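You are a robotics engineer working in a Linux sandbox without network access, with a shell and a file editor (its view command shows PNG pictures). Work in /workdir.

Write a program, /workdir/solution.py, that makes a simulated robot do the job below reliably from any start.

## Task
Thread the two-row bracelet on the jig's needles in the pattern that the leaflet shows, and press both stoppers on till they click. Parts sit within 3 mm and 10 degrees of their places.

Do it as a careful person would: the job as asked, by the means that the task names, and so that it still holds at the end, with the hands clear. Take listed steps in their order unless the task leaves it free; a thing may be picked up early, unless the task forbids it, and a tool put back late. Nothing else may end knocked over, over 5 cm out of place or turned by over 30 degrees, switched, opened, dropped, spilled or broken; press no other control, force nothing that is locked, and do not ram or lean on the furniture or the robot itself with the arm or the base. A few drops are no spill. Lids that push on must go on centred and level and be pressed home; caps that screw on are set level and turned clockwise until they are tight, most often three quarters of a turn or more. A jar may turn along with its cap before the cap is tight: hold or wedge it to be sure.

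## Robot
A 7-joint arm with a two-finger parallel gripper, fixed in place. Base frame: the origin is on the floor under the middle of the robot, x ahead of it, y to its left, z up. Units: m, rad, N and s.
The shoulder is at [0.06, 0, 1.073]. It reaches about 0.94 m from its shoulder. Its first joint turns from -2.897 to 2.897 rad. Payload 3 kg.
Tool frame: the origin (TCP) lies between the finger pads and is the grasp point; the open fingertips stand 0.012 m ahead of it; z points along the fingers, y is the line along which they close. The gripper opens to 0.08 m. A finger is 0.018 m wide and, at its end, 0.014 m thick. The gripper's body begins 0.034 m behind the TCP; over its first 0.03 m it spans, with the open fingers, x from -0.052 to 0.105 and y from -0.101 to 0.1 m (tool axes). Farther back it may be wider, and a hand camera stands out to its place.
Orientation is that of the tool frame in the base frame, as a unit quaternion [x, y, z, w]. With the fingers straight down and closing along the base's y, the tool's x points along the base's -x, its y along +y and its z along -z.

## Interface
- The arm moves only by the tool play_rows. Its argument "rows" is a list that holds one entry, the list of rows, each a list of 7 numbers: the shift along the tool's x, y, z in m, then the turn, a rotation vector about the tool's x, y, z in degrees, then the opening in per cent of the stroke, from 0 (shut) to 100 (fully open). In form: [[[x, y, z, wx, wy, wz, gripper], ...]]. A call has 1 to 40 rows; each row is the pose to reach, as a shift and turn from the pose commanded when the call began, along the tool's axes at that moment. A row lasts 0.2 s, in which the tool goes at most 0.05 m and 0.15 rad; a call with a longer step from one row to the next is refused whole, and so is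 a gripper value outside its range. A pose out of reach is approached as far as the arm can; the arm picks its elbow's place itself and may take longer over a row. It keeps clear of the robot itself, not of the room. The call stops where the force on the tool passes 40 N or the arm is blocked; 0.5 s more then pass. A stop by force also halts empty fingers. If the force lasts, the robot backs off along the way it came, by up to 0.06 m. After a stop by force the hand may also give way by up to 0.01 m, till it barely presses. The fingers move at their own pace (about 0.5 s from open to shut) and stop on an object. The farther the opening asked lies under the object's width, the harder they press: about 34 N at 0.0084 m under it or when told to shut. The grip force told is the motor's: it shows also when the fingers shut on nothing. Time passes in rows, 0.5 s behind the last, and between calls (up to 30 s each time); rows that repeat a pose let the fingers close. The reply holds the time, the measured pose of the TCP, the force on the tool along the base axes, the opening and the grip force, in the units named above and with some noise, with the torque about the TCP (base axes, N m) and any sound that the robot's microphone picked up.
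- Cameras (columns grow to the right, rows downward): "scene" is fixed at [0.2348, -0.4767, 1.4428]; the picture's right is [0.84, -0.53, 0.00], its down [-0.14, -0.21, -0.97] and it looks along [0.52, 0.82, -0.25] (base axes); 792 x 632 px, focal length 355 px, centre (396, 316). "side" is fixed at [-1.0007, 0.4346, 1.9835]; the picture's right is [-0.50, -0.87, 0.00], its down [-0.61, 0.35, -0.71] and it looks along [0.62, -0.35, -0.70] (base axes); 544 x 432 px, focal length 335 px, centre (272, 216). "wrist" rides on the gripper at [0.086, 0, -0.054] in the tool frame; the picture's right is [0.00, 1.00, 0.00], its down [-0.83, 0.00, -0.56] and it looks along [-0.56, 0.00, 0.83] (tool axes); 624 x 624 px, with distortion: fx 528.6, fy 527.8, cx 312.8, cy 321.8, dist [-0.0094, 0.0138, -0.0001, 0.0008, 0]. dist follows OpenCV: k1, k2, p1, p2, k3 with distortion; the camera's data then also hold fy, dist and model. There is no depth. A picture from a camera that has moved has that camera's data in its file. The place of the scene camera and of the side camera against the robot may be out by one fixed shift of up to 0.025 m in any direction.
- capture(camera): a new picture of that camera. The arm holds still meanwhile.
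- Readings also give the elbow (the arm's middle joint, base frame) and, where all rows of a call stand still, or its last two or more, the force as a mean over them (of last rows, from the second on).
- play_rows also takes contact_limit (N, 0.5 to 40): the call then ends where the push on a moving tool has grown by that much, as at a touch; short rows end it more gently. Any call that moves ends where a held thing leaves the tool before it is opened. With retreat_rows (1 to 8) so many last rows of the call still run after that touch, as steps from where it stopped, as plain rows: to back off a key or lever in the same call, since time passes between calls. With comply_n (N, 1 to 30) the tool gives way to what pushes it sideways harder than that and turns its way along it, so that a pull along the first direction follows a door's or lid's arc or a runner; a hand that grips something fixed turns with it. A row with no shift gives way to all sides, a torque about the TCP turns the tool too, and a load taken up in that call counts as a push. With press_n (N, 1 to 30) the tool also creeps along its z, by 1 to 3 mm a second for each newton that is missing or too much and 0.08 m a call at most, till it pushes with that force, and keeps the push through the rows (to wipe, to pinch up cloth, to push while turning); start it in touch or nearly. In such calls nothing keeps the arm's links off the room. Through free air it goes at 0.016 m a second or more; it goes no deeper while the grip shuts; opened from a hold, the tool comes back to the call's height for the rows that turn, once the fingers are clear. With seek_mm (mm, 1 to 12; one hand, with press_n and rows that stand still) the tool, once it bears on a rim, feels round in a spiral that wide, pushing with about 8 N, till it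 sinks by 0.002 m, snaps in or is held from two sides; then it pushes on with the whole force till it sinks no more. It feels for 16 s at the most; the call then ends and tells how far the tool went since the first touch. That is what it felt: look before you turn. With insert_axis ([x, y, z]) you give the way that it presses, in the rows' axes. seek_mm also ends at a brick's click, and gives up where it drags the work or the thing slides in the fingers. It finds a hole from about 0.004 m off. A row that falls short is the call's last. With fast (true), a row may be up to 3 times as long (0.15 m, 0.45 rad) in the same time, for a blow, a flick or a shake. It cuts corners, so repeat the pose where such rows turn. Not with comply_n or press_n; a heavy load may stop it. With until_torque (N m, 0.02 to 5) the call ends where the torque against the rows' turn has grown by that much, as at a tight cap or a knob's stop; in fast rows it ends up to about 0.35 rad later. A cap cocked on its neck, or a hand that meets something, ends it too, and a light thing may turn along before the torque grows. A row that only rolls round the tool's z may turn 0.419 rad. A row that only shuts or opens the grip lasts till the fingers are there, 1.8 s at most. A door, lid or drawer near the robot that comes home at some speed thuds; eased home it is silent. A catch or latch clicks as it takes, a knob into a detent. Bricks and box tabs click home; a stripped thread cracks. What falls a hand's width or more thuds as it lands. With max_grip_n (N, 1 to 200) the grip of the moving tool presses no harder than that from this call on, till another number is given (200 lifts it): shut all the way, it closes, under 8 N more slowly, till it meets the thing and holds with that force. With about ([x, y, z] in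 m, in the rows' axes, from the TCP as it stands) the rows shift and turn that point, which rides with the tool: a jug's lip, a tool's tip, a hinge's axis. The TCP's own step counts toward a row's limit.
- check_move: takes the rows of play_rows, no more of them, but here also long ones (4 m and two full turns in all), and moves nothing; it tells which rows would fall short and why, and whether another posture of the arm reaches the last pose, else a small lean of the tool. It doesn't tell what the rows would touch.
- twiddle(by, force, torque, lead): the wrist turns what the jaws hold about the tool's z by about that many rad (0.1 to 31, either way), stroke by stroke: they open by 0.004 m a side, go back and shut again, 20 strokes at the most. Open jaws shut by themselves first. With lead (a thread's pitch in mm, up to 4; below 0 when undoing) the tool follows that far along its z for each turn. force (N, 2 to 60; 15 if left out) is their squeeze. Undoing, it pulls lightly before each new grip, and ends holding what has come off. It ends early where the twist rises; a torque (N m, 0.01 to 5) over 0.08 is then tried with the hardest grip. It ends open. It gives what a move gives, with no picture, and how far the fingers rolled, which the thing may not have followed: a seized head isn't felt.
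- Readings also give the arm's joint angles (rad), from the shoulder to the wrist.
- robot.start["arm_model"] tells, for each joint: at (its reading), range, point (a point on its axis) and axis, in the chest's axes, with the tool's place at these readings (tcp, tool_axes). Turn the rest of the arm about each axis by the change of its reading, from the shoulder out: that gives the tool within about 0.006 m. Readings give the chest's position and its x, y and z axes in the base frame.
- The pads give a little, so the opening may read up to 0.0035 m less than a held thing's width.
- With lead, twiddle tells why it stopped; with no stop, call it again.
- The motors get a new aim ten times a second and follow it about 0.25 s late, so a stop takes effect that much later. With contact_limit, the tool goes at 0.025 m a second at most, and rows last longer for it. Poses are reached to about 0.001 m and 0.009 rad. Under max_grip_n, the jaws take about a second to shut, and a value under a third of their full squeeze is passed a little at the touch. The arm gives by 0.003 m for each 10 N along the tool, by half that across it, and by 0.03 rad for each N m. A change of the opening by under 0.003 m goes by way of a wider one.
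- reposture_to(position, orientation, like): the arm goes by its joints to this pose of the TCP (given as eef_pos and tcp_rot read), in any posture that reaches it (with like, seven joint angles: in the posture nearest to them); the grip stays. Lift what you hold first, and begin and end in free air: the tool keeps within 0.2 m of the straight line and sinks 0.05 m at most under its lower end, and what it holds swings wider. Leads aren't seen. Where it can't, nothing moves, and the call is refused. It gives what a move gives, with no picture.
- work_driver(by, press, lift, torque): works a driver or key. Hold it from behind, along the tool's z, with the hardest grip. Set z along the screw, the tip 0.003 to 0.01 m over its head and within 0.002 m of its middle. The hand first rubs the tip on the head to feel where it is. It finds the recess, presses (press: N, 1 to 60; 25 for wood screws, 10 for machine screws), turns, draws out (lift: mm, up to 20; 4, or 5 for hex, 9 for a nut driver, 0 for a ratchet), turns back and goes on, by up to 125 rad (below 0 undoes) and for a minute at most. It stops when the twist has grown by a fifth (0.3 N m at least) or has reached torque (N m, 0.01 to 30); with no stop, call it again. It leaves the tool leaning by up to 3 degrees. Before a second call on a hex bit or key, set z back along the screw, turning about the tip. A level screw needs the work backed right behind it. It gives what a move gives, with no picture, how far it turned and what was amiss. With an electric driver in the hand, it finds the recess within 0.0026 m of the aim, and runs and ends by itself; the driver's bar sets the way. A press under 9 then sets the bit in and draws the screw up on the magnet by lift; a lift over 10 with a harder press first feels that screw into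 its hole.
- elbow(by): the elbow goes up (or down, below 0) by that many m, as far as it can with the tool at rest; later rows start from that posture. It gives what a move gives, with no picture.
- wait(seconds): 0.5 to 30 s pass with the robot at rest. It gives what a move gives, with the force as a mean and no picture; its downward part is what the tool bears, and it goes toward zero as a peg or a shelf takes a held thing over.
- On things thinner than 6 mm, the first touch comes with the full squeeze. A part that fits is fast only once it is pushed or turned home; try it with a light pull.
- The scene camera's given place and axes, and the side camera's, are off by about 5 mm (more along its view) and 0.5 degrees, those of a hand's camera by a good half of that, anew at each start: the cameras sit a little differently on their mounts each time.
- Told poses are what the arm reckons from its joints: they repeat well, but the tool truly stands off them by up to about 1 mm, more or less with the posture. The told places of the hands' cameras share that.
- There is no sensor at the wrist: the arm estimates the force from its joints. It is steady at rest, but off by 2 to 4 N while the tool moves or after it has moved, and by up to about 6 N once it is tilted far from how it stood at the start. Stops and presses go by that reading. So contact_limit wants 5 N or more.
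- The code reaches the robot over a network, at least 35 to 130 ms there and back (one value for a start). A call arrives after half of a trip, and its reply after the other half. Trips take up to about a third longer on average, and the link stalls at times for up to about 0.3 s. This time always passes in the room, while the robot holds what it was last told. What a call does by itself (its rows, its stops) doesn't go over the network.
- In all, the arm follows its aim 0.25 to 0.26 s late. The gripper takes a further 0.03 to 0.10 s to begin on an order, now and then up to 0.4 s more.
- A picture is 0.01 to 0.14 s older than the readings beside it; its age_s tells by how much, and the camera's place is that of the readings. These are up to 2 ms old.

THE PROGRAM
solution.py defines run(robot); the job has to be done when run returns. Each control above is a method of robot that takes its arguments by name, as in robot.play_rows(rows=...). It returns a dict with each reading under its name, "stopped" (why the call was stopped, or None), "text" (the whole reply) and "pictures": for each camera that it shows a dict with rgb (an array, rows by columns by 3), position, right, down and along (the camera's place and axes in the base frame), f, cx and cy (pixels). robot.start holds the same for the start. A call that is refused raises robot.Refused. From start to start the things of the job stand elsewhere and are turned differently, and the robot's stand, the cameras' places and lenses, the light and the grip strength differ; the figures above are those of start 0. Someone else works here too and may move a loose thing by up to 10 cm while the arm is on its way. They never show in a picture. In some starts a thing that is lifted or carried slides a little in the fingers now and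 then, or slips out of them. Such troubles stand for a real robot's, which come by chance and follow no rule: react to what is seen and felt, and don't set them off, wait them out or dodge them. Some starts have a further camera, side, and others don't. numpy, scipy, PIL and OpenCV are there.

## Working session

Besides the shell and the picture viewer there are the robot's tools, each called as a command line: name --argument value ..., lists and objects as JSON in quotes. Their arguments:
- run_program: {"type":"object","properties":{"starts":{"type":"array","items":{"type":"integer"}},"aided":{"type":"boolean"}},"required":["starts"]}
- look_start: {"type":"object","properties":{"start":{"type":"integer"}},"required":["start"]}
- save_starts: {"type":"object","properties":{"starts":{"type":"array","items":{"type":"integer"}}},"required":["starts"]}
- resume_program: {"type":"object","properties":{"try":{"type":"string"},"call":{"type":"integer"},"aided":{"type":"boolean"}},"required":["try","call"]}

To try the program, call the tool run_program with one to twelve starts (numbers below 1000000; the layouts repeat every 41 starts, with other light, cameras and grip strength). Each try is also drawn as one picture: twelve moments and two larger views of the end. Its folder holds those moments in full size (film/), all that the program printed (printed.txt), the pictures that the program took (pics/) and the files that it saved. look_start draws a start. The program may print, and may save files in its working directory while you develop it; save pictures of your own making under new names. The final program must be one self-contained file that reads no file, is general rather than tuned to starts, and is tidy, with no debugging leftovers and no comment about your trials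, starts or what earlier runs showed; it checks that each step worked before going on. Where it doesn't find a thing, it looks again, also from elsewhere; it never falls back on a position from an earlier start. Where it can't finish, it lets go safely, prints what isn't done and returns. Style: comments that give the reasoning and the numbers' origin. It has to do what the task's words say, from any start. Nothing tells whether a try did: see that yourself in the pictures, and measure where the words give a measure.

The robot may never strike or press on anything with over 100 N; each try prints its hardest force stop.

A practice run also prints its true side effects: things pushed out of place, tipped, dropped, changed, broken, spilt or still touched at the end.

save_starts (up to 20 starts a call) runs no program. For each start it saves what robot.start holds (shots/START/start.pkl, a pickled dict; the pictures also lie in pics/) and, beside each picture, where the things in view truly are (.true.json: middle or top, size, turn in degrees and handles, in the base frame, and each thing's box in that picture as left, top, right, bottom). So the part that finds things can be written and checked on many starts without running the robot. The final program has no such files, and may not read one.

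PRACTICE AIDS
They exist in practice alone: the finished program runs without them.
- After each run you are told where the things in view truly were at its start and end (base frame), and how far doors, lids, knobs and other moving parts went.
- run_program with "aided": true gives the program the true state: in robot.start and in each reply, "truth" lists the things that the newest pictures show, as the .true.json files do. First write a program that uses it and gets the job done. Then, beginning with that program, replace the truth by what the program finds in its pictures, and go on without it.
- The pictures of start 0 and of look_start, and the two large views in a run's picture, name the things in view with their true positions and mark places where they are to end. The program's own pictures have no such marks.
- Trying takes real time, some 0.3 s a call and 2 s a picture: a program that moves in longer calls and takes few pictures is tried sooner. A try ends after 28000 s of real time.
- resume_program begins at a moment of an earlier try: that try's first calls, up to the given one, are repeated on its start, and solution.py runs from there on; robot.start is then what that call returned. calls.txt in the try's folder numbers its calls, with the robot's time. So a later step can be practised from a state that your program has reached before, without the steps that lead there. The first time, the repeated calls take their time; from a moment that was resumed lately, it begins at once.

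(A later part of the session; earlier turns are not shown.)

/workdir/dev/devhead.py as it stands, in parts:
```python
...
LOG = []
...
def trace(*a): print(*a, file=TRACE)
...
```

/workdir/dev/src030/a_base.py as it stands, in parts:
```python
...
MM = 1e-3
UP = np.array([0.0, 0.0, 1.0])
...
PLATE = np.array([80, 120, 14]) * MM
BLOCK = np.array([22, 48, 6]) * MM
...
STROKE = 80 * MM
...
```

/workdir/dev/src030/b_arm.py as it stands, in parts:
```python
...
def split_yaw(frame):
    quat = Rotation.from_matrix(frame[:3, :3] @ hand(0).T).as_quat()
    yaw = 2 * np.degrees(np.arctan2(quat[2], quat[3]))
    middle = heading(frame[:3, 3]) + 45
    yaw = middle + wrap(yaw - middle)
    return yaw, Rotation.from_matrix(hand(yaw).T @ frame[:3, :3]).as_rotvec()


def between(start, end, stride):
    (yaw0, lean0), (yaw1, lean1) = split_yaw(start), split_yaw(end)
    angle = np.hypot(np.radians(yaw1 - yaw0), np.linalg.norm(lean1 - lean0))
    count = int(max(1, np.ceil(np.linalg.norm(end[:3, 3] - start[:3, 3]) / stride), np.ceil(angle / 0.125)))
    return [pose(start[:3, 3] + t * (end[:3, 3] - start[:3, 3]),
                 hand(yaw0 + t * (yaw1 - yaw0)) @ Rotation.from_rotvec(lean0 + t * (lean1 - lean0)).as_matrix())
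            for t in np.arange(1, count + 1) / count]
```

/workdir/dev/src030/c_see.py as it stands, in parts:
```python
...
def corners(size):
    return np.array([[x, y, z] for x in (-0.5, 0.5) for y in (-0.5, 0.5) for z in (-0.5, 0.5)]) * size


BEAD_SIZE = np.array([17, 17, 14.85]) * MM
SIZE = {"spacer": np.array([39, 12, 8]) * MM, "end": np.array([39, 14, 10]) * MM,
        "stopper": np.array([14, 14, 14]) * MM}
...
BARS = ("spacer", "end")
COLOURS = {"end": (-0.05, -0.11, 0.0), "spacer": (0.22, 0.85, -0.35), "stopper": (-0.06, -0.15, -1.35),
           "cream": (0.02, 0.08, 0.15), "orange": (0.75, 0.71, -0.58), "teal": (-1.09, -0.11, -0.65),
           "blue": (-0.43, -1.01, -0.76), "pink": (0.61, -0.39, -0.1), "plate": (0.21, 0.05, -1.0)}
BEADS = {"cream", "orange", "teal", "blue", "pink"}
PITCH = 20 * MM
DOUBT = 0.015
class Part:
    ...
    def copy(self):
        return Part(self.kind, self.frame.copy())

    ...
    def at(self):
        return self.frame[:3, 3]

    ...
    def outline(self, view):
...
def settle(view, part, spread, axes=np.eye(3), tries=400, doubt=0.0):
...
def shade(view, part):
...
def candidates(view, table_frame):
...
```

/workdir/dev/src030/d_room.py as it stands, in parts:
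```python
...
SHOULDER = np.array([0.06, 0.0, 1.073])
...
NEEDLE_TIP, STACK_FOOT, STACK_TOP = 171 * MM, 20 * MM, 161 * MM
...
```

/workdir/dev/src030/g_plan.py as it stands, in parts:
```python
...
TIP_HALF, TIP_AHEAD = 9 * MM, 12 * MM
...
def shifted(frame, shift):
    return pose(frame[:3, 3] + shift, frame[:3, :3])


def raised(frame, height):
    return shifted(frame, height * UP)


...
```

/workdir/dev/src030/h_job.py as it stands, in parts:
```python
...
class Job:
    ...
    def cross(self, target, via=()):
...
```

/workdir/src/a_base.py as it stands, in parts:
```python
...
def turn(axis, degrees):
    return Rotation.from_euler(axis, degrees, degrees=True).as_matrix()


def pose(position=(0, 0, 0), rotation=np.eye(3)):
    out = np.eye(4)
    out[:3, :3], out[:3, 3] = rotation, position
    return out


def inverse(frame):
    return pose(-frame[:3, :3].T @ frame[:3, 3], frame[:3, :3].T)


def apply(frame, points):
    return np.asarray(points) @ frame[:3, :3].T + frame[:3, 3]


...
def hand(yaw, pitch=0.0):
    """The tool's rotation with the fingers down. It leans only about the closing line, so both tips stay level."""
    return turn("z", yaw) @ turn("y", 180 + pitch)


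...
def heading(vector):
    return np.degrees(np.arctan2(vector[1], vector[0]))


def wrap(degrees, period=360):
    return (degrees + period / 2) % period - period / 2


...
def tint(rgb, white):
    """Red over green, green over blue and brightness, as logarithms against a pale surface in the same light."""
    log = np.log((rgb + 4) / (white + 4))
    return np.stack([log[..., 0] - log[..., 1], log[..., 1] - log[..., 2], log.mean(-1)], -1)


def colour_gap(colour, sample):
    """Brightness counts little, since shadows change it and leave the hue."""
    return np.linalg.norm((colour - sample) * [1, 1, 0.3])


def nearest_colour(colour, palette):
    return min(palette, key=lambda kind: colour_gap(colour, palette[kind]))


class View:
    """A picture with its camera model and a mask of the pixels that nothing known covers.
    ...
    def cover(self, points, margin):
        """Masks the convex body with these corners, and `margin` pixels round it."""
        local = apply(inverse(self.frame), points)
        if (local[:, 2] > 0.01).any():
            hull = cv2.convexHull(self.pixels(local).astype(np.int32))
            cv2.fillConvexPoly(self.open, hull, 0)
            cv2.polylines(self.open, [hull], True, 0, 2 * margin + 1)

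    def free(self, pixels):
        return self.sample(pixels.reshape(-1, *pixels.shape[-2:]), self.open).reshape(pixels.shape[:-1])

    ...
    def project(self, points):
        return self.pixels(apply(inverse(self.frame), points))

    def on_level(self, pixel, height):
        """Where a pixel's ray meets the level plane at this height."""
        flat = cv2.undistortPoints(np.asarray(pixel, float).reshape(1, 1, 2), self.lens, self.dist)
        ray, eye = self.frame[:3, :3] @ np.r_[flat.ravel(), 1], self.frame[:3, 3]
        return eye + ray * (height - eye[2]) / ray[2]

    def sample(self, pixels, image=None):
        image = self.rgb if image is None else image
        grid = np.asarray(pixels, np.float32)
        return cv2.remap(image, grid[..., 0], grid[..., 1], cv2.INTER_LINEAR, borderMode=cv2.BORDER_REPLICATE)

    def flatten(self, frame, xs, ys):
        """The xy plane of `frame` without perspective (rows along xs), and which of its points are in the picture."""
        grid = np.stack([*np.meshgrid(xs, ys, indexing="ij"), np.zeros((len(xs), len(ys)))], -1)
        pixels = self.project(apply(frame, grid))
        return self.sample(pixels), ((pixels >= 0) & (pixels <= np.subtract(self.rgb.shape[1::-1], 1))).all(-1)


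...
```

```bash
cd /workdir && rm src/d_room.py src/e_leaf.py src/f_find.py src/g_plan.py src/b_arm.py && cat > src/c_room.py <<'E'


# ---------------------------------------------------------------------------------------------------------------------
# The hand, the arm and what stands in their way

def boxes(*spans):
    """Middles and half sizes of boxes, each given as its x, y and z spans in mm."""
    spans = np.array(spans, float).reshape(-1, 3, 2) * MM
    return spans.mean(2), (spans[..., 1] - spans[..., 0]) / 2


# The hand in the tool frame, from the robot's description and pictures of it: palm (two boxes), its bulge, the camera
# and its bracket, and the wrist behind (two boxes).
BODY = boxes([-24, 24, -102, 102, -64, -34], [-33, 33, -104, 104, -105, -64], [-53, -30, -30, 30, -100, -45],
             [62, 96, -20, 20, -80, -43], [30, 106, -20, 20, -100, -58], [-46, 46, -95, 95, -160, -100],
             [-50, 50, -50, 50, -270, -160])
# From the arm model: the wrist's centre lies this far behind the TCP and this far to the side of the tool's axis.
WRIST_BACK, WRIST_ASIDE = 0.207, 0.088
UPPER_ARM, STRETCHED, FOLDED = 0.327, 0.716, 0.21  # the last two: from the shoulder to the wrist's centre
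# The jig is screwed to a corner table. In its frame the walls meet at x = WALL, at 45 degrees each, the table ends at
# x = FRONT, and the leaflet leans back behind the jig.
WALL, FRONT = 0.615, -0.198
LEAFLET, LEAFLET_HALF = pose([0.183, 0, 0], turn("y", -60)), 0.215
TRAY, TRAY_FLOOR = np.array([180, 260]) * MM, 4 * MM
TRAVEL = 0.215  # the TCP's height at which the fingers and a held part clear the needle tips by over 20 mm
CARRY = 0.048  # and at which they clear the tray rims and the loose parts


def fingers(jaw, sweep=0.0):
    """Tips and roots of the fingers at this opening, with the room that each takes while closing by `sweep`."""
    half = jaw / 2 / MM
    return boxes(*[[-x, x, *sorted((side * (half - sweep / MM), side * (half + thick))), back, front]
                   for side in (-1, 1) for x, thick, back, front in ((9, 14, -10, 12), (11, 27, -36, -10))])


def box_gap(solid, points):
    """Each point's distance from the nearest box; negative inside."""
    over = abs(points[..., None, :] - solid[0]) - solid[1]
    return (np.linalg.norm(np.maximum(over, 0), axis=-1) + np.minimum(over.max(-1), 0)).min(-1)


def box_corners(solid):
    return np.array([middle + corners(2 * half) for middle, half in zip(*solid)])


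def into(frames, points):
    return (points - frames[:, None, :3, 3]) @ frames[:, :3, :3]


def out_of(frames, points):
    return points @ frames[:, :3, :3].transpose(0, 2, 1) + frames[:, None, :3, 3]


def rectangle(size, height, spacing):
    """Points round a level rectangle."""
    a, b = size[:2] / 2
    ends = np.array([[a, b], [-a, b], [-a, -b], [a, -b], [a, b]])
    points = np.concatenate([np.linspace(p, q, int(np.linalg.norm(q - p) / spacing) + 2)
                             for p, q in zip(ends, ends[1:])])
    return np.c_[points, np.full(len(points), height)]


def wrist(frames):
    """For tool poses, with the elbow up: the wrist's centre, and the direction from it to the tool's axis."""
    along = frames[:, :3, 2]
    joint = frames[:, :3, 3] - WRIST_BACK * along
    line = joint - SHOULDER
    span = np.linalg.norm(line, axis=1, keepdims=True)
    share = 0.42  # by the links' lengths, the elbow stands over about this share of the way to the wrist
    elbow = SHOULDER + share * line + np.sqrt(np.maximum(UPPER_ARM ** 2 - (share * span) ** 2, 0)) * UP
    aside = joint - elbow
    aside -= (aside * along).sum(1, keepdims=True) * along
    # With forearm and tool nearly in line the direction is undefined, and the arm keeps it pointing outward.
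    flat = line * [1, 1, 0]
    aside += 0.3 * flat * ((aside * flat).sum(1, keepdims=True) < 0.03 * span)
    aside -= (aside * along).sum(1, keepdims=True) * along
    aside /= np.linalg.norm(aside, axis=1, keepdims=True)
    return joint - WRIST_ASIDE * aside, aside


def reach_margin(frames):
    """How far tool poses are from a stretched arm, a folded arm and the last joint's end (166 degrees either way, of
    which 160 are used; a degree counts as a millimetre)."""
    centre, aside = wrist(frames)
    span = np.linalg.norm(centre - SHOULDER, axis=1)
    roll = np.degrees(np.arctan2((aside * frames[:, :3, 1]).sum(1), -(aside * frames[:, :3, 0]).sum(1)))
    return np.minimum.reduce([STRETCHED - span, span - FOLDED, (160 - abs(wrap(roll + 45))) * MM])


class Room:
    """What is known of the table. `white` is the mat's colour, `stack` the height of what has been threaded, and
    `toppled` holds the kinds of part that have fallen or been set down, and so may lie any way up."""

    def __init__(self, jig, white=None):
        self.jig, self.white, self.trays, self.parts = jig, white, [], []
        self.stack, self.toppled = STACK_FOOT, set()

    @property
    def table(self):
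        return self.jig[2, 3]

    @property
    def yaw(self):
        return heading(self.jig[:3, 0])

    def local(self, points):
        return apply(inverse(self.jig), points)

    def off_jig(self, frame):
        """The level distance from the needles."""
        return np.linalg.norm(self.local(frame[:3, 3])[:2])

    def floor(self, point):
        """The height of what a part at this place rests on."""
        if (abs(self.local(point)[:2]) < PLATE[:2] / 2).all():
            return self.table + PLATE[2]
        inside = any((abs(apply(inverse(tray), point)[:2]) < TRAY / 2).all() for tray in self.trays)
        return self.table + TRAY_FLOOR * inside

    def wall_gap(self, points):
        """The distance from the walls and the leaflet."""
        local = self.local(points)
        sheet = np.maximum(apply(inverse(LEAFLET), local)[..., 2], abs(local[..., 1]) - LEAFLET_HALF)
        return np.minimum((WALL - local[..., 0] - abs(local[..., 1])) / np.sqrt(2), sheet)

    def hand_wall_gap(self, frames):
        """The same for the hand. The palm's rim is added, as the leaflet's edge could pass between its corners."""
        points = np.r_[box_corners(BODY).reshape(-1, 3), rectangle(np.array([66, 208]) * MM, -0.05, 0.03)]
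        return self.wall_gap(out_of(frames, points)).min(1)

    def obstacles(self, without=None):
        """All that stands on the table, as middles and radii of balls."""
        spacing = 4 * MM
        heights = np.arange(STACK_FOOT, NEEDLE_TIP + spacing, spacing)
        needles = np.array([[0, y, z] for y in (-PITCH / 2, PITCH / 2) for z in heights])
        threaded = needles[:, 2] < self.stack + BEAD_SIZE[2]  # one bead of the next pair may be on already
        bar_ends = np.array([[x * MM, y * MM, z] for x in (-4, 4) for y in (-17, 17)
                             for z in heights[heights < self.stack]]).reshape(-1, 3)
        groups = [(apply(self.jig, needles), np.where(threaded, 9 * MM, 2 * MM)), (apply(self.jig, bar_ends), 3.5 * MM)]
        groups += [(apply(self.jig, rectangle(size - spacing, height, spacing)), spacing / 2) for size, height in
                   ((BLOCK, STACK_FOOT - spacing / 2), (PLATE, PLATE[2] - spacing / 2), (PLATE, PLATE[2] / 2))]
        groups += [(apply(tray, rectangle(TRAY, 5.5 * MM, spacing)), 3.5 * MM) for tray in self.trays]
        for part in self.parts:
            if part is not without and part.kind in BARS:
                groups += [(apply(part.frame, rectangle(part.size, z, spacing)), 0.0)
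                           for z in part.size[2] * np.array([-0.5, 0, 0.5])]
            elif part is not without:
                groups.append((part.at[None], 9 * MM if part.kind != "stopper" else 8.5 * MM))
        return (np.concatenate([points for points, _ in groups]),
                np.concatenate([np.broadcast_to(radii, len(points)) for points, radii in groups]))

    def body_gap(self, frames, without=None):
        """The least gap between the hand (without its fingers) and anything else, for each tool pose."""
        points, radii = self.obstacles(without)
        lowest = out_of(frames, box_corners(BODY).reshape(-1, 3))[..., 2].min(1) - self.table
        near = points[:, 2] + radii > self.table + lowest.min() - 0.02
        near &= np.linalg.norm(points[:, None, :2] - frames[:, :2, 3], axis=-1).min(1) < 0.25
        gap = np.minimum(self.hand_wall_gap(frames), lowest)
        if near.any():
            gap = np.minimum(gap, (box_gap(BODY, into(frames, points[near])) - radii[near]).min(1))
        # The wrist's housing, a drum 0.2 m long and 0.11 m thick, can come down as far as the needle tips.
        centre, aside = wrist(frames)
        axis = np.cross(frames[:, :3, 2], aside)
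        for y in (-PITCH / 2, PITCH / 2):
            offset = apply(self.jig, [0, y, NEEDLE_TIP + 4 * MM]) - centre
            slide = np.clip((offset * axis).sum(1, keepdims=True), -0.1, 0.1)
            gap = np.minimum(gap, np.linalg.norm(offset - slide * axis, axis=1) - 0.055)
        return gap


def find_trays(views, jig, white):
    """The trays' poses, from their blue felt. Each spot of the table is voted on, mostly by the steepest view."""
    xs, ys = np.arange(-0.19, 0.18, MM), np.arange(-0.56, 0.56, MM)
    votes, looks = np.zeros((2, len(xs), len(ys)))
    grid = apply(jig, np.stack([*np.meshgrid(xs, ys, indexing="ij"), np.full(votes.shape, 6 * MM)], -1))
    for view in views:
        pixels, rays = view.project(grid), grid - view.frame[:3, 3]
        weight = view.free(pixels) * (rays[..., 2] / np.linalg.norm(rays, axis=-1)) ** 40
        votes += weight * (tint(view.sample(pixels), white)[..., :2].sum(-1) < -0.08)  # bluer than the mat
        looks += weight
    felt = (votes > looks / 2) & (WALL - 0.03 - xs[:, None] - abs(ys) > 0)  # the grey walls would pass too
    labels, count = ndimage.label(ndimage.binary_opening(felt, np.ones((9, 9))))
    trays = []
    for index in range(1, count + 1):
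        patch = (labels == index).astype(np.uint8)
        if 0.6 < patch.sum() * MM ** 2 / TRAY.prod() < 1.2:
            (column, row), _, angle = cv2.minAreaRect(cv2.findNonZero(patch))
            trays.append(jig @ pose([xs[0] + row * MM, ys[0] + column * MM, 0], turn("z", -wrap(angle, 90))))
    return trays
E
cat > src/d_leaf.py <<'E'


# ---------------------------------------------------------------------------------------------------------------------
# The leaflet: a grid of numbered panels, six to a row. The first shows the bare jig, the next thirteen one step each.

PANEL = np.array([66.9, 86.8]) * MM  # width and height
GRID_TOP = 0.278  # up the leaflet from its foot
# Tints of the drawn parts against the paper.
PRINTED = {"end": (0, 0, -0.7), "spacer": (0.23, 0.63, -1.0), "stopper": (0, 0, -1.7), "paper": (0, 0, 0),
           "teal": (-0.87, 0, -1.25), "cream": (0.07, 0.2, -0.5), "orange": (0.8, 0.53, -1.15)}


def read_leaflet(view, jig):
    """The steps as (left needle, right needle) pairs, from the bottom up; None if the reading makes no sense."""
    step, top, left = 0.5 * MM, GRID_TOP + 0.04, 0.25
    flat, _ = view.flatten(jig @ LEAFLET, np.arange(top, -0.02, -step), np.arange(left, -left, -step))
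    # The grid's thin dark lines give its exact place and scale; its top line is sought within 20 mm.
    ink = cv2.morphologyEx(np.log(flat.mean(-1) + 4), cv2.MORPH_BLACKHAT, np.ones((9, 9)))
    down, across = np.median(ink, 1), np.median(ink, 0)
    grids = [left / step + shift + scale * PANEL[0] / step * np.arange(-3, 4)
             for shift in range(-45, 46) for scale in np.arange(0.96, 1.04, 0.004)]
    columns = max(grids, key=lambda lines: np.interp(lines, np.arange(len(across)), across).sum())
    rows = 40 + down[40:120].argmax() + np.arange(3) * np.diff(columns).mean() * PANEL[1] / PANEL[0]

    def colour(panel, below, aside):
        """The colour so many mm below the middle of a panel's top line and to its right."""
        spot = (columns[panel % 6:][:2].mean() + aside * MM / step, rows[panel // 6] + below * MM / step)
        return np.median(cv2.getRectSubPix(flat, (11, 11), spot), (0, 1))

    # Each panel draws its new parts at the same two spots over the needles; its right margin is bare paper.
    steps = [tuple(nearest_colour(tint(colour(panel, *spot), colour(panel, 35, 26)), PRINTED)
                   for spot in ((40, -7.2), (41.5, 6.8))) for panel in range(1, 14)]
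    # A sound reading has bars on both needles and fills the needles just up to the stoppers.
    paired = all((a == b or {a, b} <= BEADS) and a != "paper" for a, b in steps)
    height = sum(SIZE.get(kind, BEAD_SIZE)[2] for kind, _ in steps[:-1])
    fits = steps[-1] == ("stopper", "stopper") and abs(STACK_FOOT + height - STACK_TOP) < 4 * MM
    return steps if paired and fits else None
E
cat > src/e_find.py <<'E'


# ---------------------------------------------------------------------------------------------------------------------
# Finding the loose parts

def fit_resting(view, room, kind, frame, tilt=0.0):
    """Fits a part that rests on the table, which gives the depth that one picture lacks.
    `tilt` (rad) lets it lean, as on a tray's rim; its height is then set once more for the lean found."""
    part = Part(kind, frame.copy())
    lying = abs(frame[2, 2]) < 0.7
    turns = [tilt, tilt, 0.08] if kind in BARS else [0, tilt, 0.15] if lying else [tilt, tilt, 0]
    for _ in range(2 if tilt else 1):
        part.at[:] = view.on_level(view.project(part.at), room.floor(part.at) + part.height / 2)
        axes = turn("z", heading(part.frame[:3, 2]))
        settle(view, part, [1.5 * MM, 1.5 * MM, 0, *turns], axes, 200, DOUBT * (tilt > 0))
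    part.distance = np.linalg.norm(part.at - view.frame[:3, 3])
    return part


def fit_toppled(view, room, kind, level, last):
    """The best of all ways in which a fallen part may lie. A hole counts for a pose if it shows where expected, and
    against it if not. Lying flat is likelier than leaning, and the pose last seen wins a near tie."""
    if kind in BARS:
        turns = [turn("x", roll) for roll in (0, 45, 90, 135)]
    else:
        turns = [np.eye(3)] + [turn("z", way) @ turn("y", 90) for way in range(0, 180, 30)]
        turns += [rotation @ turn("x", 180) for rotation in turns if kind == "stopper"]
    guesses = [(level @ pose(rotation=rotation), tilt, -0.5 * tilt) for rotation in turns for tilt in (0, 0.15)]
    fits = [(fit_resting(view, room, kind, frame, tilt), bonus) for frame, tilt, bonus in guesses + [(last, 0, 0.04)]]
    return max(fits, key=lambda fit: fit[0].support + 0.3 * (fit[0].bore - 0.4) * (fit[0].bore != 0) + fit[1])[0]


def fit_part(view, room, kind, frame, leeway):
    """The part of this kind near `frame`, if outline, holes and colour (within `leeway`) all bear it out."""
    level = pose(frame[:3, 3], turn("z", heading(frame[:3, 0])))
    part = fit_resting(view, room, kind, level)
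    if kind in room.toppled and not (part.bore > 0.7 and part.support > 0.6):
        part = fit_toppled(view, room, kind, level, frame)
        trace("toppled?", kind, round(part.support, 2), round(part.bore, 2), round(np.degrees(np.arccos(np.clip(part.frame[2, 2], -1, 1)))))  # DEV
    if part.upright:
        sound = part.support > 0.42 and (part.bore > 0.55 or kind == "stopper")
    else:  # no hole may show, so the outline has to be clearer; and its side is lit otherwise than its top
        sound, leeway = part.support > 0.6, max(leeway, 0.4)
    colour = tint(shade(view, part), room.white)
    alike = {other: COLOURS[other] for other in (BARS if kind in BARS else BEADS if kind in BEADS else [kind])}
    coloured = colour_gap(colour, COLOURS[kind]) < leeway and nearest_colour(colour, alike) == kind
    return part if sound and coloured else None


def in_sight(view, part):
    """The share of the part's outline that nothing known covers."""
    return view.free(view.project(apply(part.frame, part.outline(view)[0]))).mean()


def steepness(view, part):
    ray = view.frame[:3, 3] - part.at
    return ray[2] / np.linalg.norm(ray)


def hides(view, part, point):
    hull = cv2.convexHull(view.project(apply(part.frame, part.hull)).astype(np.float32))
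    return cv2.pointPolygonTest(hull, view.project(point), True) > -2


def update_parts(view, room, target=None):
    """Brings the map up to date with a view. Anything may have been moved, so every known part in plain sight (and
    `target` in any case) has to be found again or is struck off. Views flatter than 45 degrees are not relied on."""
    def add(part):
        if all(np.linalg.norm(part.at - other.at) > 10 * MM for other in room.parts):  # nearer, it is the same part
            room.parts.append(part)

    top = room.stack + BEAD_SIZE[2]  # what is threaded must not be taken for loose parts
    stack = corners(np.array([18 * MM, 39 * MM, top - STACK_FOOT])) + UP * (top + STACK_FOOT) / 2
    view.cover(apply(room.jig, stack), 3)
    kept = []
    for old in room.parts:
        if old is target or (steepness(view, old) > 0.75 and in_sight(view, old) > 0.95):
            new = fit_part(view, room, old.kind, old.frame, 0.7)  # a known part may stand in the hand's shadow
            if new is None:
                trace("lost", old.kind, room.local(old.at) * 1e3)  # DEV
                continue
            if new.distance < old.distance or old is target or np.linalg.norm(new.at - old.at) > 4 * MM:
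                old.frame, old.distance, old.support, old.bore = new.frame, new.distance, new.support, new.bore
        kept.append(old)
    room.parts = []
    for part in sorted(kept, key=lambda part: -part.support):
        add(part)
    # Bars go first, since a bar's end also answers to the ring of a bead.
    for is_bar, x, y, yaw, _ in sorted(candidates(view, room.jig), key=lambda found: (not found[0], -found[4])):
        spot = apply(room.jig, [x, y, 9 * MM])
        probe = Part("end" if is_bar else "cream", pose(spot, room.jig[:3, :3] @ turn("z", yaw)))
        if steepness(view, probe) < 0.7 or in_sight(view, probe) < 0.9 or room.wall_gap(spot) < 5 * MM or x < FRONT:
            continue
        kind = nearest_colour(tint(shade(view, probe), room.white), COLOURS)
        if kind == "plate" or (kind in BARS) != is_bar or any(hides(view, part, spot) for part in room.parts):
            continue
        part = fit_part(view, room, kind, probe.frame, 0.25)
        if part is not None:
            add(part)
            if part in room.parts: trace("new", kind, room.local(part.at) * 1e3, round(part.support, 2), round(part.bore, 2))  # DEV
E
cat > src/f_plan.py <<'E'


# ---------------------------------------------------------------------------------------------------------------------
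# Planning. Every choice has a cost: 0 is ideal, and 1 about as bad as leaning the hand by 12 degrees.

AWKWARD = 7  # rather than risk a grasp that costs more, the part is dragged to a better place
PITCH_RANGE = (-25, 42)  # beyond this lean the camera on one side, or the palm on the other, meets the table
THREAD_DEPTH = 25 * MM  # how far a part is led down its needle; the palm, 34 mm behind the TCP, stays clear of the tip


class Plan:
    """A tool pose for a part: to grip it across `width` from the opening `jaw`, or to drag it by `shift`."""

    def __init__(self, part, frame, cost, jaw=0.0, width=0.0, shift=None):
        self.part, self.frame, self.cost, self.jaw, self.width, self.shift = part, frame, cost, jaw, width, shift


def shortfall(value, wanted):
    """0 where the value is as large as wanted, growing to 1 as it shrinks to nothing."""
    return np.maximum(0, 1 - value / wanted) ** 2


def reach_from_above(frames):
    """The reach margin over the whole way down from the travelling height."""
    return np.minimum.reduce([reach_margin(np.array([raised(f, h) for f in frames])) for h in (0, 0.1, TRAVEL)])


def standing_pitch(kind, in_hand):
    """The hand's lean that stands a held part upright, counted about the middle of PITCH_RANGE."""
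    axis = in_hand[:, 2]
    return wrap(np.degrees(np.arctan2(axis[0], -axis[2])) - 8, 360 if kind == "stopper" else 180) + 8


def closing_ways(part):
    """The ways to close on a part: (yaw, width, skew, pitch, cost). Skew is how far the pads are from lying flat on
    it; closing turns the part by that much."""
    along, axis = heading(part.frame[:3, 0]), heading(part.frame[:3, 2])
    if abs(part.frame[2, 2]) < 0.5:
        skews = (0,) if part.kind in BARS else (0, -20, 20)
        ways = [(axis + half + skew, part.size[0], skew) for half in (0, 180) for skew in skews]
        ways += [(axis + quarter + skew, part.size[2], skew) for quarter in (90, 270) for skew in (0, -15, 15)]
    elif part.kind in BARS:
        ways = [(along + half + skew, part.size[1], skew) for half in (0, 180) for skew in range(-30, 31, 10)]
        ways += [(along + quarter + skew, part.size[0], skew) for quarter in (90, 270) for skew in (0, -6, 6)]
    else:
        ways = [(yaw, part.size[0], 0) for yaw in range(0, 360, 5)]

    def cost(yaw, width, skew, pitch):
        if part.upright:  # a bar held by its ends is less surely square to the fingers
            return abs(pitch) / 12 + abs(skew) / 12 + 1.5 * (width > 30 * MM)
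        # A fallen part is righted by leaning the hand the other way before it is set down. It drops on its face from
        # within 25 degrees, and a stopper upside down takes two such turns. Other grips can only move it.
        in_hand = hand(yaw, pitch).T @ part.frame[:3, :3]
        wanted = standing_pitch(part.kind, in_hand)
        reached = np.clip(wanted, *PITCH_RANGE)
        rights = abs(in_hand[1, 2]) < 0.5 and (abs(wanted - reached) < 25 or abs(reached - pitch) > 60)
        return abs(pitch) / 40 + abs(skew) / 12 + 4 * (not rights)

    pitches = (0, -8, 8, -16, 16, -24, 24, 28, 32, 40) if part.upright else (0, -12, 16, 30, *PITCH_RANGE)
    return [(*way, pitch, cost(*way, pitch)) for way in ways for pitch in pitches]


def place_fingers(room, part, rotation, width, skew, points, radii):
    """The best grasp with the hand turned this way, among obstacles near the part. The fingers may sit off the
    part's middle, stop higher or open less, each at a price. Its cost is infinite if they fit nowhere."""
    # The tips stay off the floor by twice the arm's error. On a stopper they stay higher: when it is pressed home
    # they must not land on the end bar first.
    clear = (4.5 if part.kind == "stopper" and part.upright else 2.1) * MM
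    across = part.kind in BARS and width < 30 * MM  # there the fingers have the bar's length to choose from
    sides = TIP_HALF if across else part.size[1] / 2
    span = width / np.cos(np.radians(skew)) + 2 * sides * abs(np.tan(np.radians(skew)))
    aside, lift = (a.ravel() * MM for a in np.meshgrid(np.arange(-6, 6.1, 1.5) * (1.5 if across else 1), (0, 2, 4)))
    # How far ahead of the TCP the part's middle lies when the tips' lowest edge is at that height.
    down, drop = -rotation[2], part.at[2] - room.floor(part.at) - clear - lift
    ahead = (TIP_HALF * abs(down[0]) + TIP_AHEAD * down[2] - drop - aside * down[0]) / down[2]
    tools = np.array([pose(part.at - rotation @ [x, 0, z], rotation) for x, z in zip(aside, ahead)])
    overlap = TIP_AHEAD - ahead + part.height / 2
    hold = 6 * shortfall(overlap / part.height, 0.8) + 0.6 * (aside / ((9 if across else 4) * MM)) ** 2
    hold += lift / (2 * MM)
    # A rounded part is squeezed out unless the pads reach past its widest place.
    hold[overlap < max(3.5 * MM, 0.6 * part.height * (part.kind in BEADS or not part.upright))] = np.inf
    local, best = into(tools, points), Plan(part, None, np.inf)
    for slack, price in ((6 * MM, 0), (4 * MM, 0.5), (2.5 * MM, 1.5)):
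        jaw = span + 2 * slack
        gap = (box_gap(fingers(jaw, slack), local) - radii).min(1, initial=1)
        costs = np.where(gap > 0.5 * MM, hold + price + 5 * shortfall(gap, 5 * MM), np.inf)
        if costs.min() < best.cost:
            best = Plan(part, tools[costs.argmin()], costs.min(), jaw, width)
            best.info = f"skew={skew} w={width * 1e3:.0f} aside={aside[costs.argmin()] * 1e3:.1f} lift={lift[costs.argmin()] * 1e3:.0f} slack={slack * 1e3} gap={gap[costs.argmin()] * 1e3:.1f}"  # DEV
    return best


def plan_grasp(room, part, like=None):
    """The cheapest grasp, or None. With `like`, the hand keeps that plan's rotation to within 0.15 rad, so that the
    picture taken over the part still holds for it."""
    points, radii = room.obstacles(part)
    near = np.linalg.norm(points - part.at, axis=1) < 0.075
    ways = closing_ways(part)
    if like is not None:
        ways = [way for way in ways
                if Rotation.from_matrix(like.frame[:3, :3].T @ hand(way[0], way[3])).magnitude() < 0.15]
    if not ways:
        return None
    rotations = [hand(yaw, pitch) for yaw, _, _, pitch, _ in ways]
    frames = np.array([pose(part.at - 6 * MM * rotation[:, 2], rotation) for rotation in rotations])
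    body, reach = room.body_gap(frames, part), reach_from_above(frames)
    # The yaw used at the needles is slightly preferred: the less the hand turns, the less its errors change.
    costs = np.array([cost + abs(wrap(yaw - room.yaw - 90)) / 200 for yaw, *_, cost in ways])
    costs += 8 * shortfall(body, (25 if part.upright else 12) * MM) + 4 * shortfall(reach, 25 * MM)
    costs[(body < 6 * MM) | (reach < 2 * MM)] = np.inf
    best = Plan(part, None, np.inf)
    for index in np.argsort(costs):
        if costs[index] >= best.cost:
            break
        plan = place_fingers(room, part, rotations[index], *ways[index][1:3], points[near], radii[near])
        plan.cost += costs[index]
        plan.info = f"yaw={wrap(ways[index][0] - room.yaw - 90):.0f} pitch={ways[index][3]} {getattr(plan, 'info', '')} body={body[index] * 1e3:.0f} reach={reach[index] * 1e3:.0f} cost={plan.cost:.1f}"  # DEV
        best = min(best, plan, key=lambda plan: plan.cost)
    return best if np.isfinite(best.cost) else None


def drag_goals(room, part):
    """Straight shifts that bump into nothing and stay on the same floor, as (cost with the grasp after it, shift)."""
    points, radii = room.obstacles(part)
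    in_the_way = points[:, 2] + radii > room.floor(part.at) + MM
    points, radii = points[in_the_way], radii[in_the_way]
    start, shape = part.frame, (np.zeros((1, 3)), part.size[None] / 2)
    goals = []
    for angle in range(0, 360, 30):
        way = room.jig[:3, :3] @ turn("z", angle)[:, 0]
        for length in np.array([15, 30, 55, 90]) * MM:
            path = np.array([shifted(start, way * step) for step in np.arange(0, length + MM, 5 * MM)])
            if part.kind in BARS:
                gaps = (box_gap(shape, into(path, points)) - radii).min(1)
            else:
                gaps = (np.linalg.norm(into(path, points), axis=-1) - radii).min(1) - part.size[0] / 2
            end = path[-1, :3, 3]
            if gaps.min() < min(gaps[0] - MM, 3 * MM) or room.floor(end + 3 * MM * way) != room.floor(start[:3, 3]):
                break
            if room.local(end)[0] < FRONT + 0.03 or room.wall_gap(end) < 0.03:
                break
            part.frame = path[-1]
            grasp = plan_grasp(room, part)
            part.frame = start
            # A place with no grasp is still a step toward one. The shortest drags often leave too little room.
            cost = (grasp.cost if grasp else 20) + max(length, 30 * MM) / 0.04 + 1.5 * (length < 30 * MM)
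            goals.append((cost + 3 * shortfall(gaps[1:].min(), 8 * MM), way * length))
    return sorted(goals, key=lambda goal: goal[0])


def plan_drag(room, part):
    """Drags a part that cannot be gripped where it lies, with a fingertip on its top: the rubber holds better on the
    part than the part on the table. An open hand reaches in with one finger where the shut hand's palm would not fit."""
    points, radii = room.obstacles(part)
    top = part.at + UP * part.height / 2
    tips = [(0, roll) for roll in (0, -12, 12, -24, 24)] + [(STROKE, roll) for roll in (-8, 8)]
    ways = np.array([(yaw, pitch, *tip) for yaw in range(0, 360, 15) for pitch in (0, -12, 12, -24, 24, 36, 45)
                     for tip in tips])
    yaws, pitches, jaws, rolls = ways.T
    rotations = [hand(yaw, pitch) @ turn("x", roll) for yaw, pitch, roll in zip(yaws, pitches, rolls)]
    # The tip's lowest corner or edge goes on the middle of the part.
    frames = np.array([pose(top + r @ (np.sign(r[2].round(3)) * [TIP_HALF, jaw / 2 + 11 * MM, TIP_AHEAD]), r)
                       for r, jaw in zip(rotations, jaws)])
    for price, shift in drag_goals(room, part)[:8]:
        costs = abs(pitches) / 24 + abs(rolls) / 12 + 1.5 * jaws / STROKE
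        for share in (0, 0.5, 1):
            for jaw in (0, STROKE):
                alive = np.flatnonzero(np.isfinite(costs) & (jaws == jaw))
                if not len(alive):
                    continue
                moved = np.array([shifted(frame, share * shift) for frame in frames[alive]])
                near = np.linalg.norm(points - top - share * shift, axis=1) < 0.06 + jaw
                gap = (box_gap(fingers(jaw), into(moved, points[near])) - radii[near]).min(1, initial=1)
                body, reach = room.body_gap(moved, part), reach_from_above(moved)
                costs[alive] += 3 * shortfall(body, 20 * MM) + shortfall(reach, 25 * MM) + 2 * shortfall(gap, 4 * MM)
                costs[alive[(body < 5 * MM) | (reach < 2 * MM) | (gap < 0)]] = np.inf
        if np.isfinite(costs.min()):
            trace("drag plan", part.kind, ways[costs.argmin()], round(costs.min(), 1), round(price, 1), shift @ room.jig[:3, :3] * 1e3)  # DEV
            return Plan(part, frames[costs.argmin()], price + costs.min(), jaws[costs.argmin()], shift=shift)
    return None


def plan_rest(room, held):
    """Where to set a held part down: in the open, in easy reach and as near to upright as the hand can lean."""
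    points, radii = room.obstacles()
    grid = np.array([[x, y, 0] for x in np.arange(-0.12, 0.11, 0.02) for y in np.arange(-0.36, 0.37, 0.02)])
    spots = apply(room.jig, grid)
    space = (np.linalg.norm(spots[:, None, :2] - points[:, :2], axis=-1) - radii).min(1)
    space[(abs(grid[:, :2]) < PLATE[:2] / 2).all(1)] = 0
    pitch, yaws = np.clip(standing_pitch(held.kind, held.frame[:3, :3]), *PITCH_RANGE), np.arange(0, 360, 15)
    rotations = np.array([hand(yaw, pitch) for yaw in yaws])
    lowest = (apply(held.frame, held.hull) @ rotations[0].T)[:, 2].min()
    plans = []
    for index in np.argsort(-space)[:40]:
        spot = np.r_[spots[index, :2], room.floor(spots[index]) - lowest]
        frames = np.array([pose(spot - (r @ held.at) * [1, 1, 0], r) for r in rotations])
        costs = (8 * shortfall(room.body_gap(frames), 15 * MM) + 8 * shortfall(reach_from_above(frames), 40 * MM)
                 + 8 * shortfall(space[index], 70 * MM) + abs(wrap(yaws - room.yaw - 60)) / 200)
        plans.append(Plan(held, frames[costs.argmin()], costs.min()))
    return min(plans, key=lambda plan: plan.cost)


def low_way(room, start, goals):
    """Waypoints at the carrying height to the first goal that can be reached so, or none. Parts are carried low
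    because one that slips from high up bounces and rolls far."""
    def low(frame):
        return raised(frame, room.table + CARRY - frame[2, 3])

    for goal in goals:
        path = np.array([low(start)] + between(low(start), low(goal), 0.02))
        # Fingers and part need 55 mm from the stack's middle. A hand that begins in a tight place may leave it.
        if min(map(room.off_jig, path)) < min(0.055, room.off_jig(start)) - 1e-6 or reach_margin(path).min() < 2 * MM:
            continue
        gaps = room.body_gap(path)
        if gaps.min() > min(15 * MM, gaps[0] - MM) and gaps[-1] > 15 * MM and reach_from_above(path[-1:])[0] > 10 * MM:
            return [raised(start, (path[0, 2, 3] - start[2, 3]) / 2), path[0], path[-1]]
    return []


def plan_carry(room, start, hover):
    """A low way to a spot close beside the jig, from where the part is lifted to the needle tips."""
    here = room.local(start[:3, 3])[:2]
    spots = [np.array([x, side * y]) for x in (0, -0.04, 0.04) for y in np.arange(0.07, 0.19, 0.02) for side in (-1, 1)]
    spots = sorted((spot for spot in spots if np.linalg.norm(spot) < np.linalg.norm(here) + 0.02),
                   key=lambda spot: np.linalg.norm(spot) + 0.4 * np.linalg.norm(spot - here))
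    goals = (pose(apply(room.jig, [*spot, 0]), frame[:3, :3]) for frame in (hover, start) for spot in spots)
    return low_way(room, start, goals)


def threading_pose(room, held, y):
    """The tool pose that stands the held part, hole upright, on the tip of the needle at `y` (a bar on both).
    Round parts are held across the row, since the other needle's bead leaves no room for a finger between them."""
    axis = held.frame[:3, 2]
    axis = -axis if axis[2] > 0 and held.kind != "stopper" else axis
    along = held.frame[:3, 0] if held.kind in BARS else np.cross([0, 1, 0], axis) / np.hypot(axis[0], axis[2])
    in_hand = np.c_[along, np.cross(axis, along), axis]
    centre = apply(room.jig, [0, y, NEEDLE_TIP + held.size[2] / 2])
    rotations = [room.jig[:3, :3] @ turn("z", quarter) @ in_hand.T for quarter in (90, -90)]
    frames = [pose(centre - rotation @ held.at, rotation) for rotation in rotations]
    deep = np.array([raised(frame, -min(THREAD_DEPTH, NEEDLE_TIP - room.stack)) for frame in frames])
    turning = abs(wrap(np.array([split_yaw(frame)[0] for frame in frames]) - room.yaw - 60))
    costs = turning / 100 + 8 * shortfall(room.body_gap(deep), 10 * MM) + 4 * shortfall(reach_margin(deep), 25 * MM)
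    return frames[costs.argmin()]
E
cat > src/g_arm.py <<'E'


# ---------------------------------------------------------------------------------------------------------------------
# Moving

class Arm:
    """The robot in terms of poses in the base frame. Rows count from the pose last commanded, so that pose is kept
    in `aim`. `jaw` is the opening that the next rows ask for, and `clicks` counts the snaps heard."""

    def __init__(self, robot):
        self.robot, self.reply = robot, robot.start
        self.fix, self.mounts, self.mount = np.eye(4), [], None
        self.aim, self.jaw, self.clicks = self.measured(), STROKE, 0

    @property
    def opening(self):
        return self.reply["opening"]

    @property
    def joints(self):
        return self.reply["joint angles"]

    def measured(self):
        return pose(self.reply["eef_pos"], Rotation.from_quat(self.reply["tcp_rot"]).as_matrix())

    def look(self, margin=10):
        """A wrist view, with the fingers and `margin` pixels round them masked, and the tool's pose as `view.tool`.
        That pose is reckoned back from the camera's, which is told more finely than the tool's."""
        self.reply = self.robot.wait(seconds=0.5)  # a picture is up to 0.14 s older than its pose, so be at rest
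        got = self.robot.capture(camera="wrist")
        view = View(got["pictures"]["wrist"], self.fix)
        if len(self.mounts) < 20:
            self.mounts.append(inverse(self.measured()) @ view.told)
            mounts = np.array(self.mounts)
            self.mount = pose(mounts[:, :3, 3].mean(0), Rotation.from_matrix(mounts[:, :3, :3]).mean().as_matrix())
        self.aim = view.tool = view.told @ inverse(self.mount)
        for solid in box_corners(fingers(self.opening)):
            view.cover(apply(view.tool, solid), margin)
        trace("  look", len(LOG), tagof(), self.joints)  # DEV
        LOG.append((tagof(), {**self.reply, **got, "fix": self.fix, "aim": self.aim}))  # DEV
        return view

    def play(self, poses, **options):
        """One call with a row for each pose; tells whether it ran to its end."""
        rows = []
        for target in poses:
            step = inverse(self.aim) @ target
            spin = Rotation.from_matrix(step[:3, :3]).as_rotvec(degrees=True)
            rows.append([*map(float, step[:3, 3]), *map(float, spin), float(100 * self.jaw / STROKE)])
        self.reply = self.robot.play_rows(rows=[rows], **options)
        self.clicks += "snap" in str(self.reply.get("heard"))
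        off = inverse(poses[-1]) @ self.measured()  # DEV
        trace("  play", len(rows), (poses[-1][:3, 3] * 1e3).round(1), (off[:3, 3] * 1e3).round(1), self.reply["ft_force"], self.reply["opening"], self.reply["clock"], self.reply.get("heard", ""), self.reply.get("out of reach, approached as far as the arm can", ""), self.reply["stopped"])  # DEV
        done = not self.reply["stopped"] and "out of reach" not in self.reply["text"]
        self.aim = poses[-1] if done else self.measured()
        return done

    def grip(self, jaw):
        self.jaw = min(jaw, STROKE)
        self.play([self.aim])
        return self.opening

    def move(self, *targets, stride=0.04, **options):
        """Goes through the targets in straight lines; tells whether it arrived. Where a row falls short, the elbow
        is raised, which gives the joints room again, and the rest of the way is tried twice more."""
        path, retries = [], 2
        for target in targets:
            path += between(path[-1] if path else self.aim, target, stride)
        while path:
            # A call takes 40 rows, and their rotation vectors have to stay under half a turn.
            turns = Rotation.from_matrix([self.aim[:3, :3].T @ p[:3, :3] for p in path[:40]]).magnitude()
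            count = int(np.argmax(turns > 2.9)) if (turns > 2.9).any() else len(turns)
            if self.play(path[:count], **options):
                path = path[count:]
                lagging = np.linalg.norm(self.measured()[:3, 3] - self.aim[:3, 3]) > 2 * MM
                if lagging and not options and not self.play([self.aim] * 3):
                    return False
            elif self.reply["stopped"] or not retries:
                return False
            else:
                retries -= 1
                self.raise_elbow()
                nearest = np.argmin([np.linalg.norm((p - self.aim) * [0.1, 0.1, 0.1, 1]) for p in path[:count]])
                path = between(self.aim, path[nearest], stride) + path[nearest + 1:]
        return True

    def raise_elbow(self):
        self.reply = self.robot.elbow(by=0.2)
        trace("ELBOW", self.joints)  # DEV
        self.aim = self.measured()

    def untwist(self, target):
        """Goes to a pose in free air by the joints, with the arm in its upright plane and every joint mid-range."""
        self.raise_elbow()
        plain = [float(np.radians(heading(target[:3, 3] - SHOULDER))), 0.1, 0.0, 1.9, 0.0, 1.5, 0.0]
        try:
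            self.reply = self.robot.reposture_to(position=target[:3, 3].tolist(), like=plain,
                                                 orientation=Rotation.from_matrix(target[:3, :3]).as_quat().tolist())
        except self.robot.Refused:  # nothing has moved, and the work can go on in the posture as it is
            trace("REFUSED reposture")  # DEV
            return
        trace("REPOSTURE", self.joints)  # DEV
        self.aim = self.measured()
E
cat >> dev/devhead.py <<'E'
def tagof():
    f = sys._getframe(2); v = f.f_locals; name = f.f_code.co_name
    kind = v.get("kind") or getattr(v.get("held") or v.get("part") or getattr(v.get("grasp"), "part", None), "kind", "")
    name = {"find_jig": "search", "calibrate": "cal", "read_pattern": "leaf", "survey": "sur", "check": {"approach": "look"}.get(f.f_back.f_code.co_name, "drag"), "straddle": "down", "measure_held": "shut", "follow_slide": "above", "in_place": "front"}.get(name, name)
    return f"{kind}_{name}" if kind else name
E
```

```text
(no output)
```

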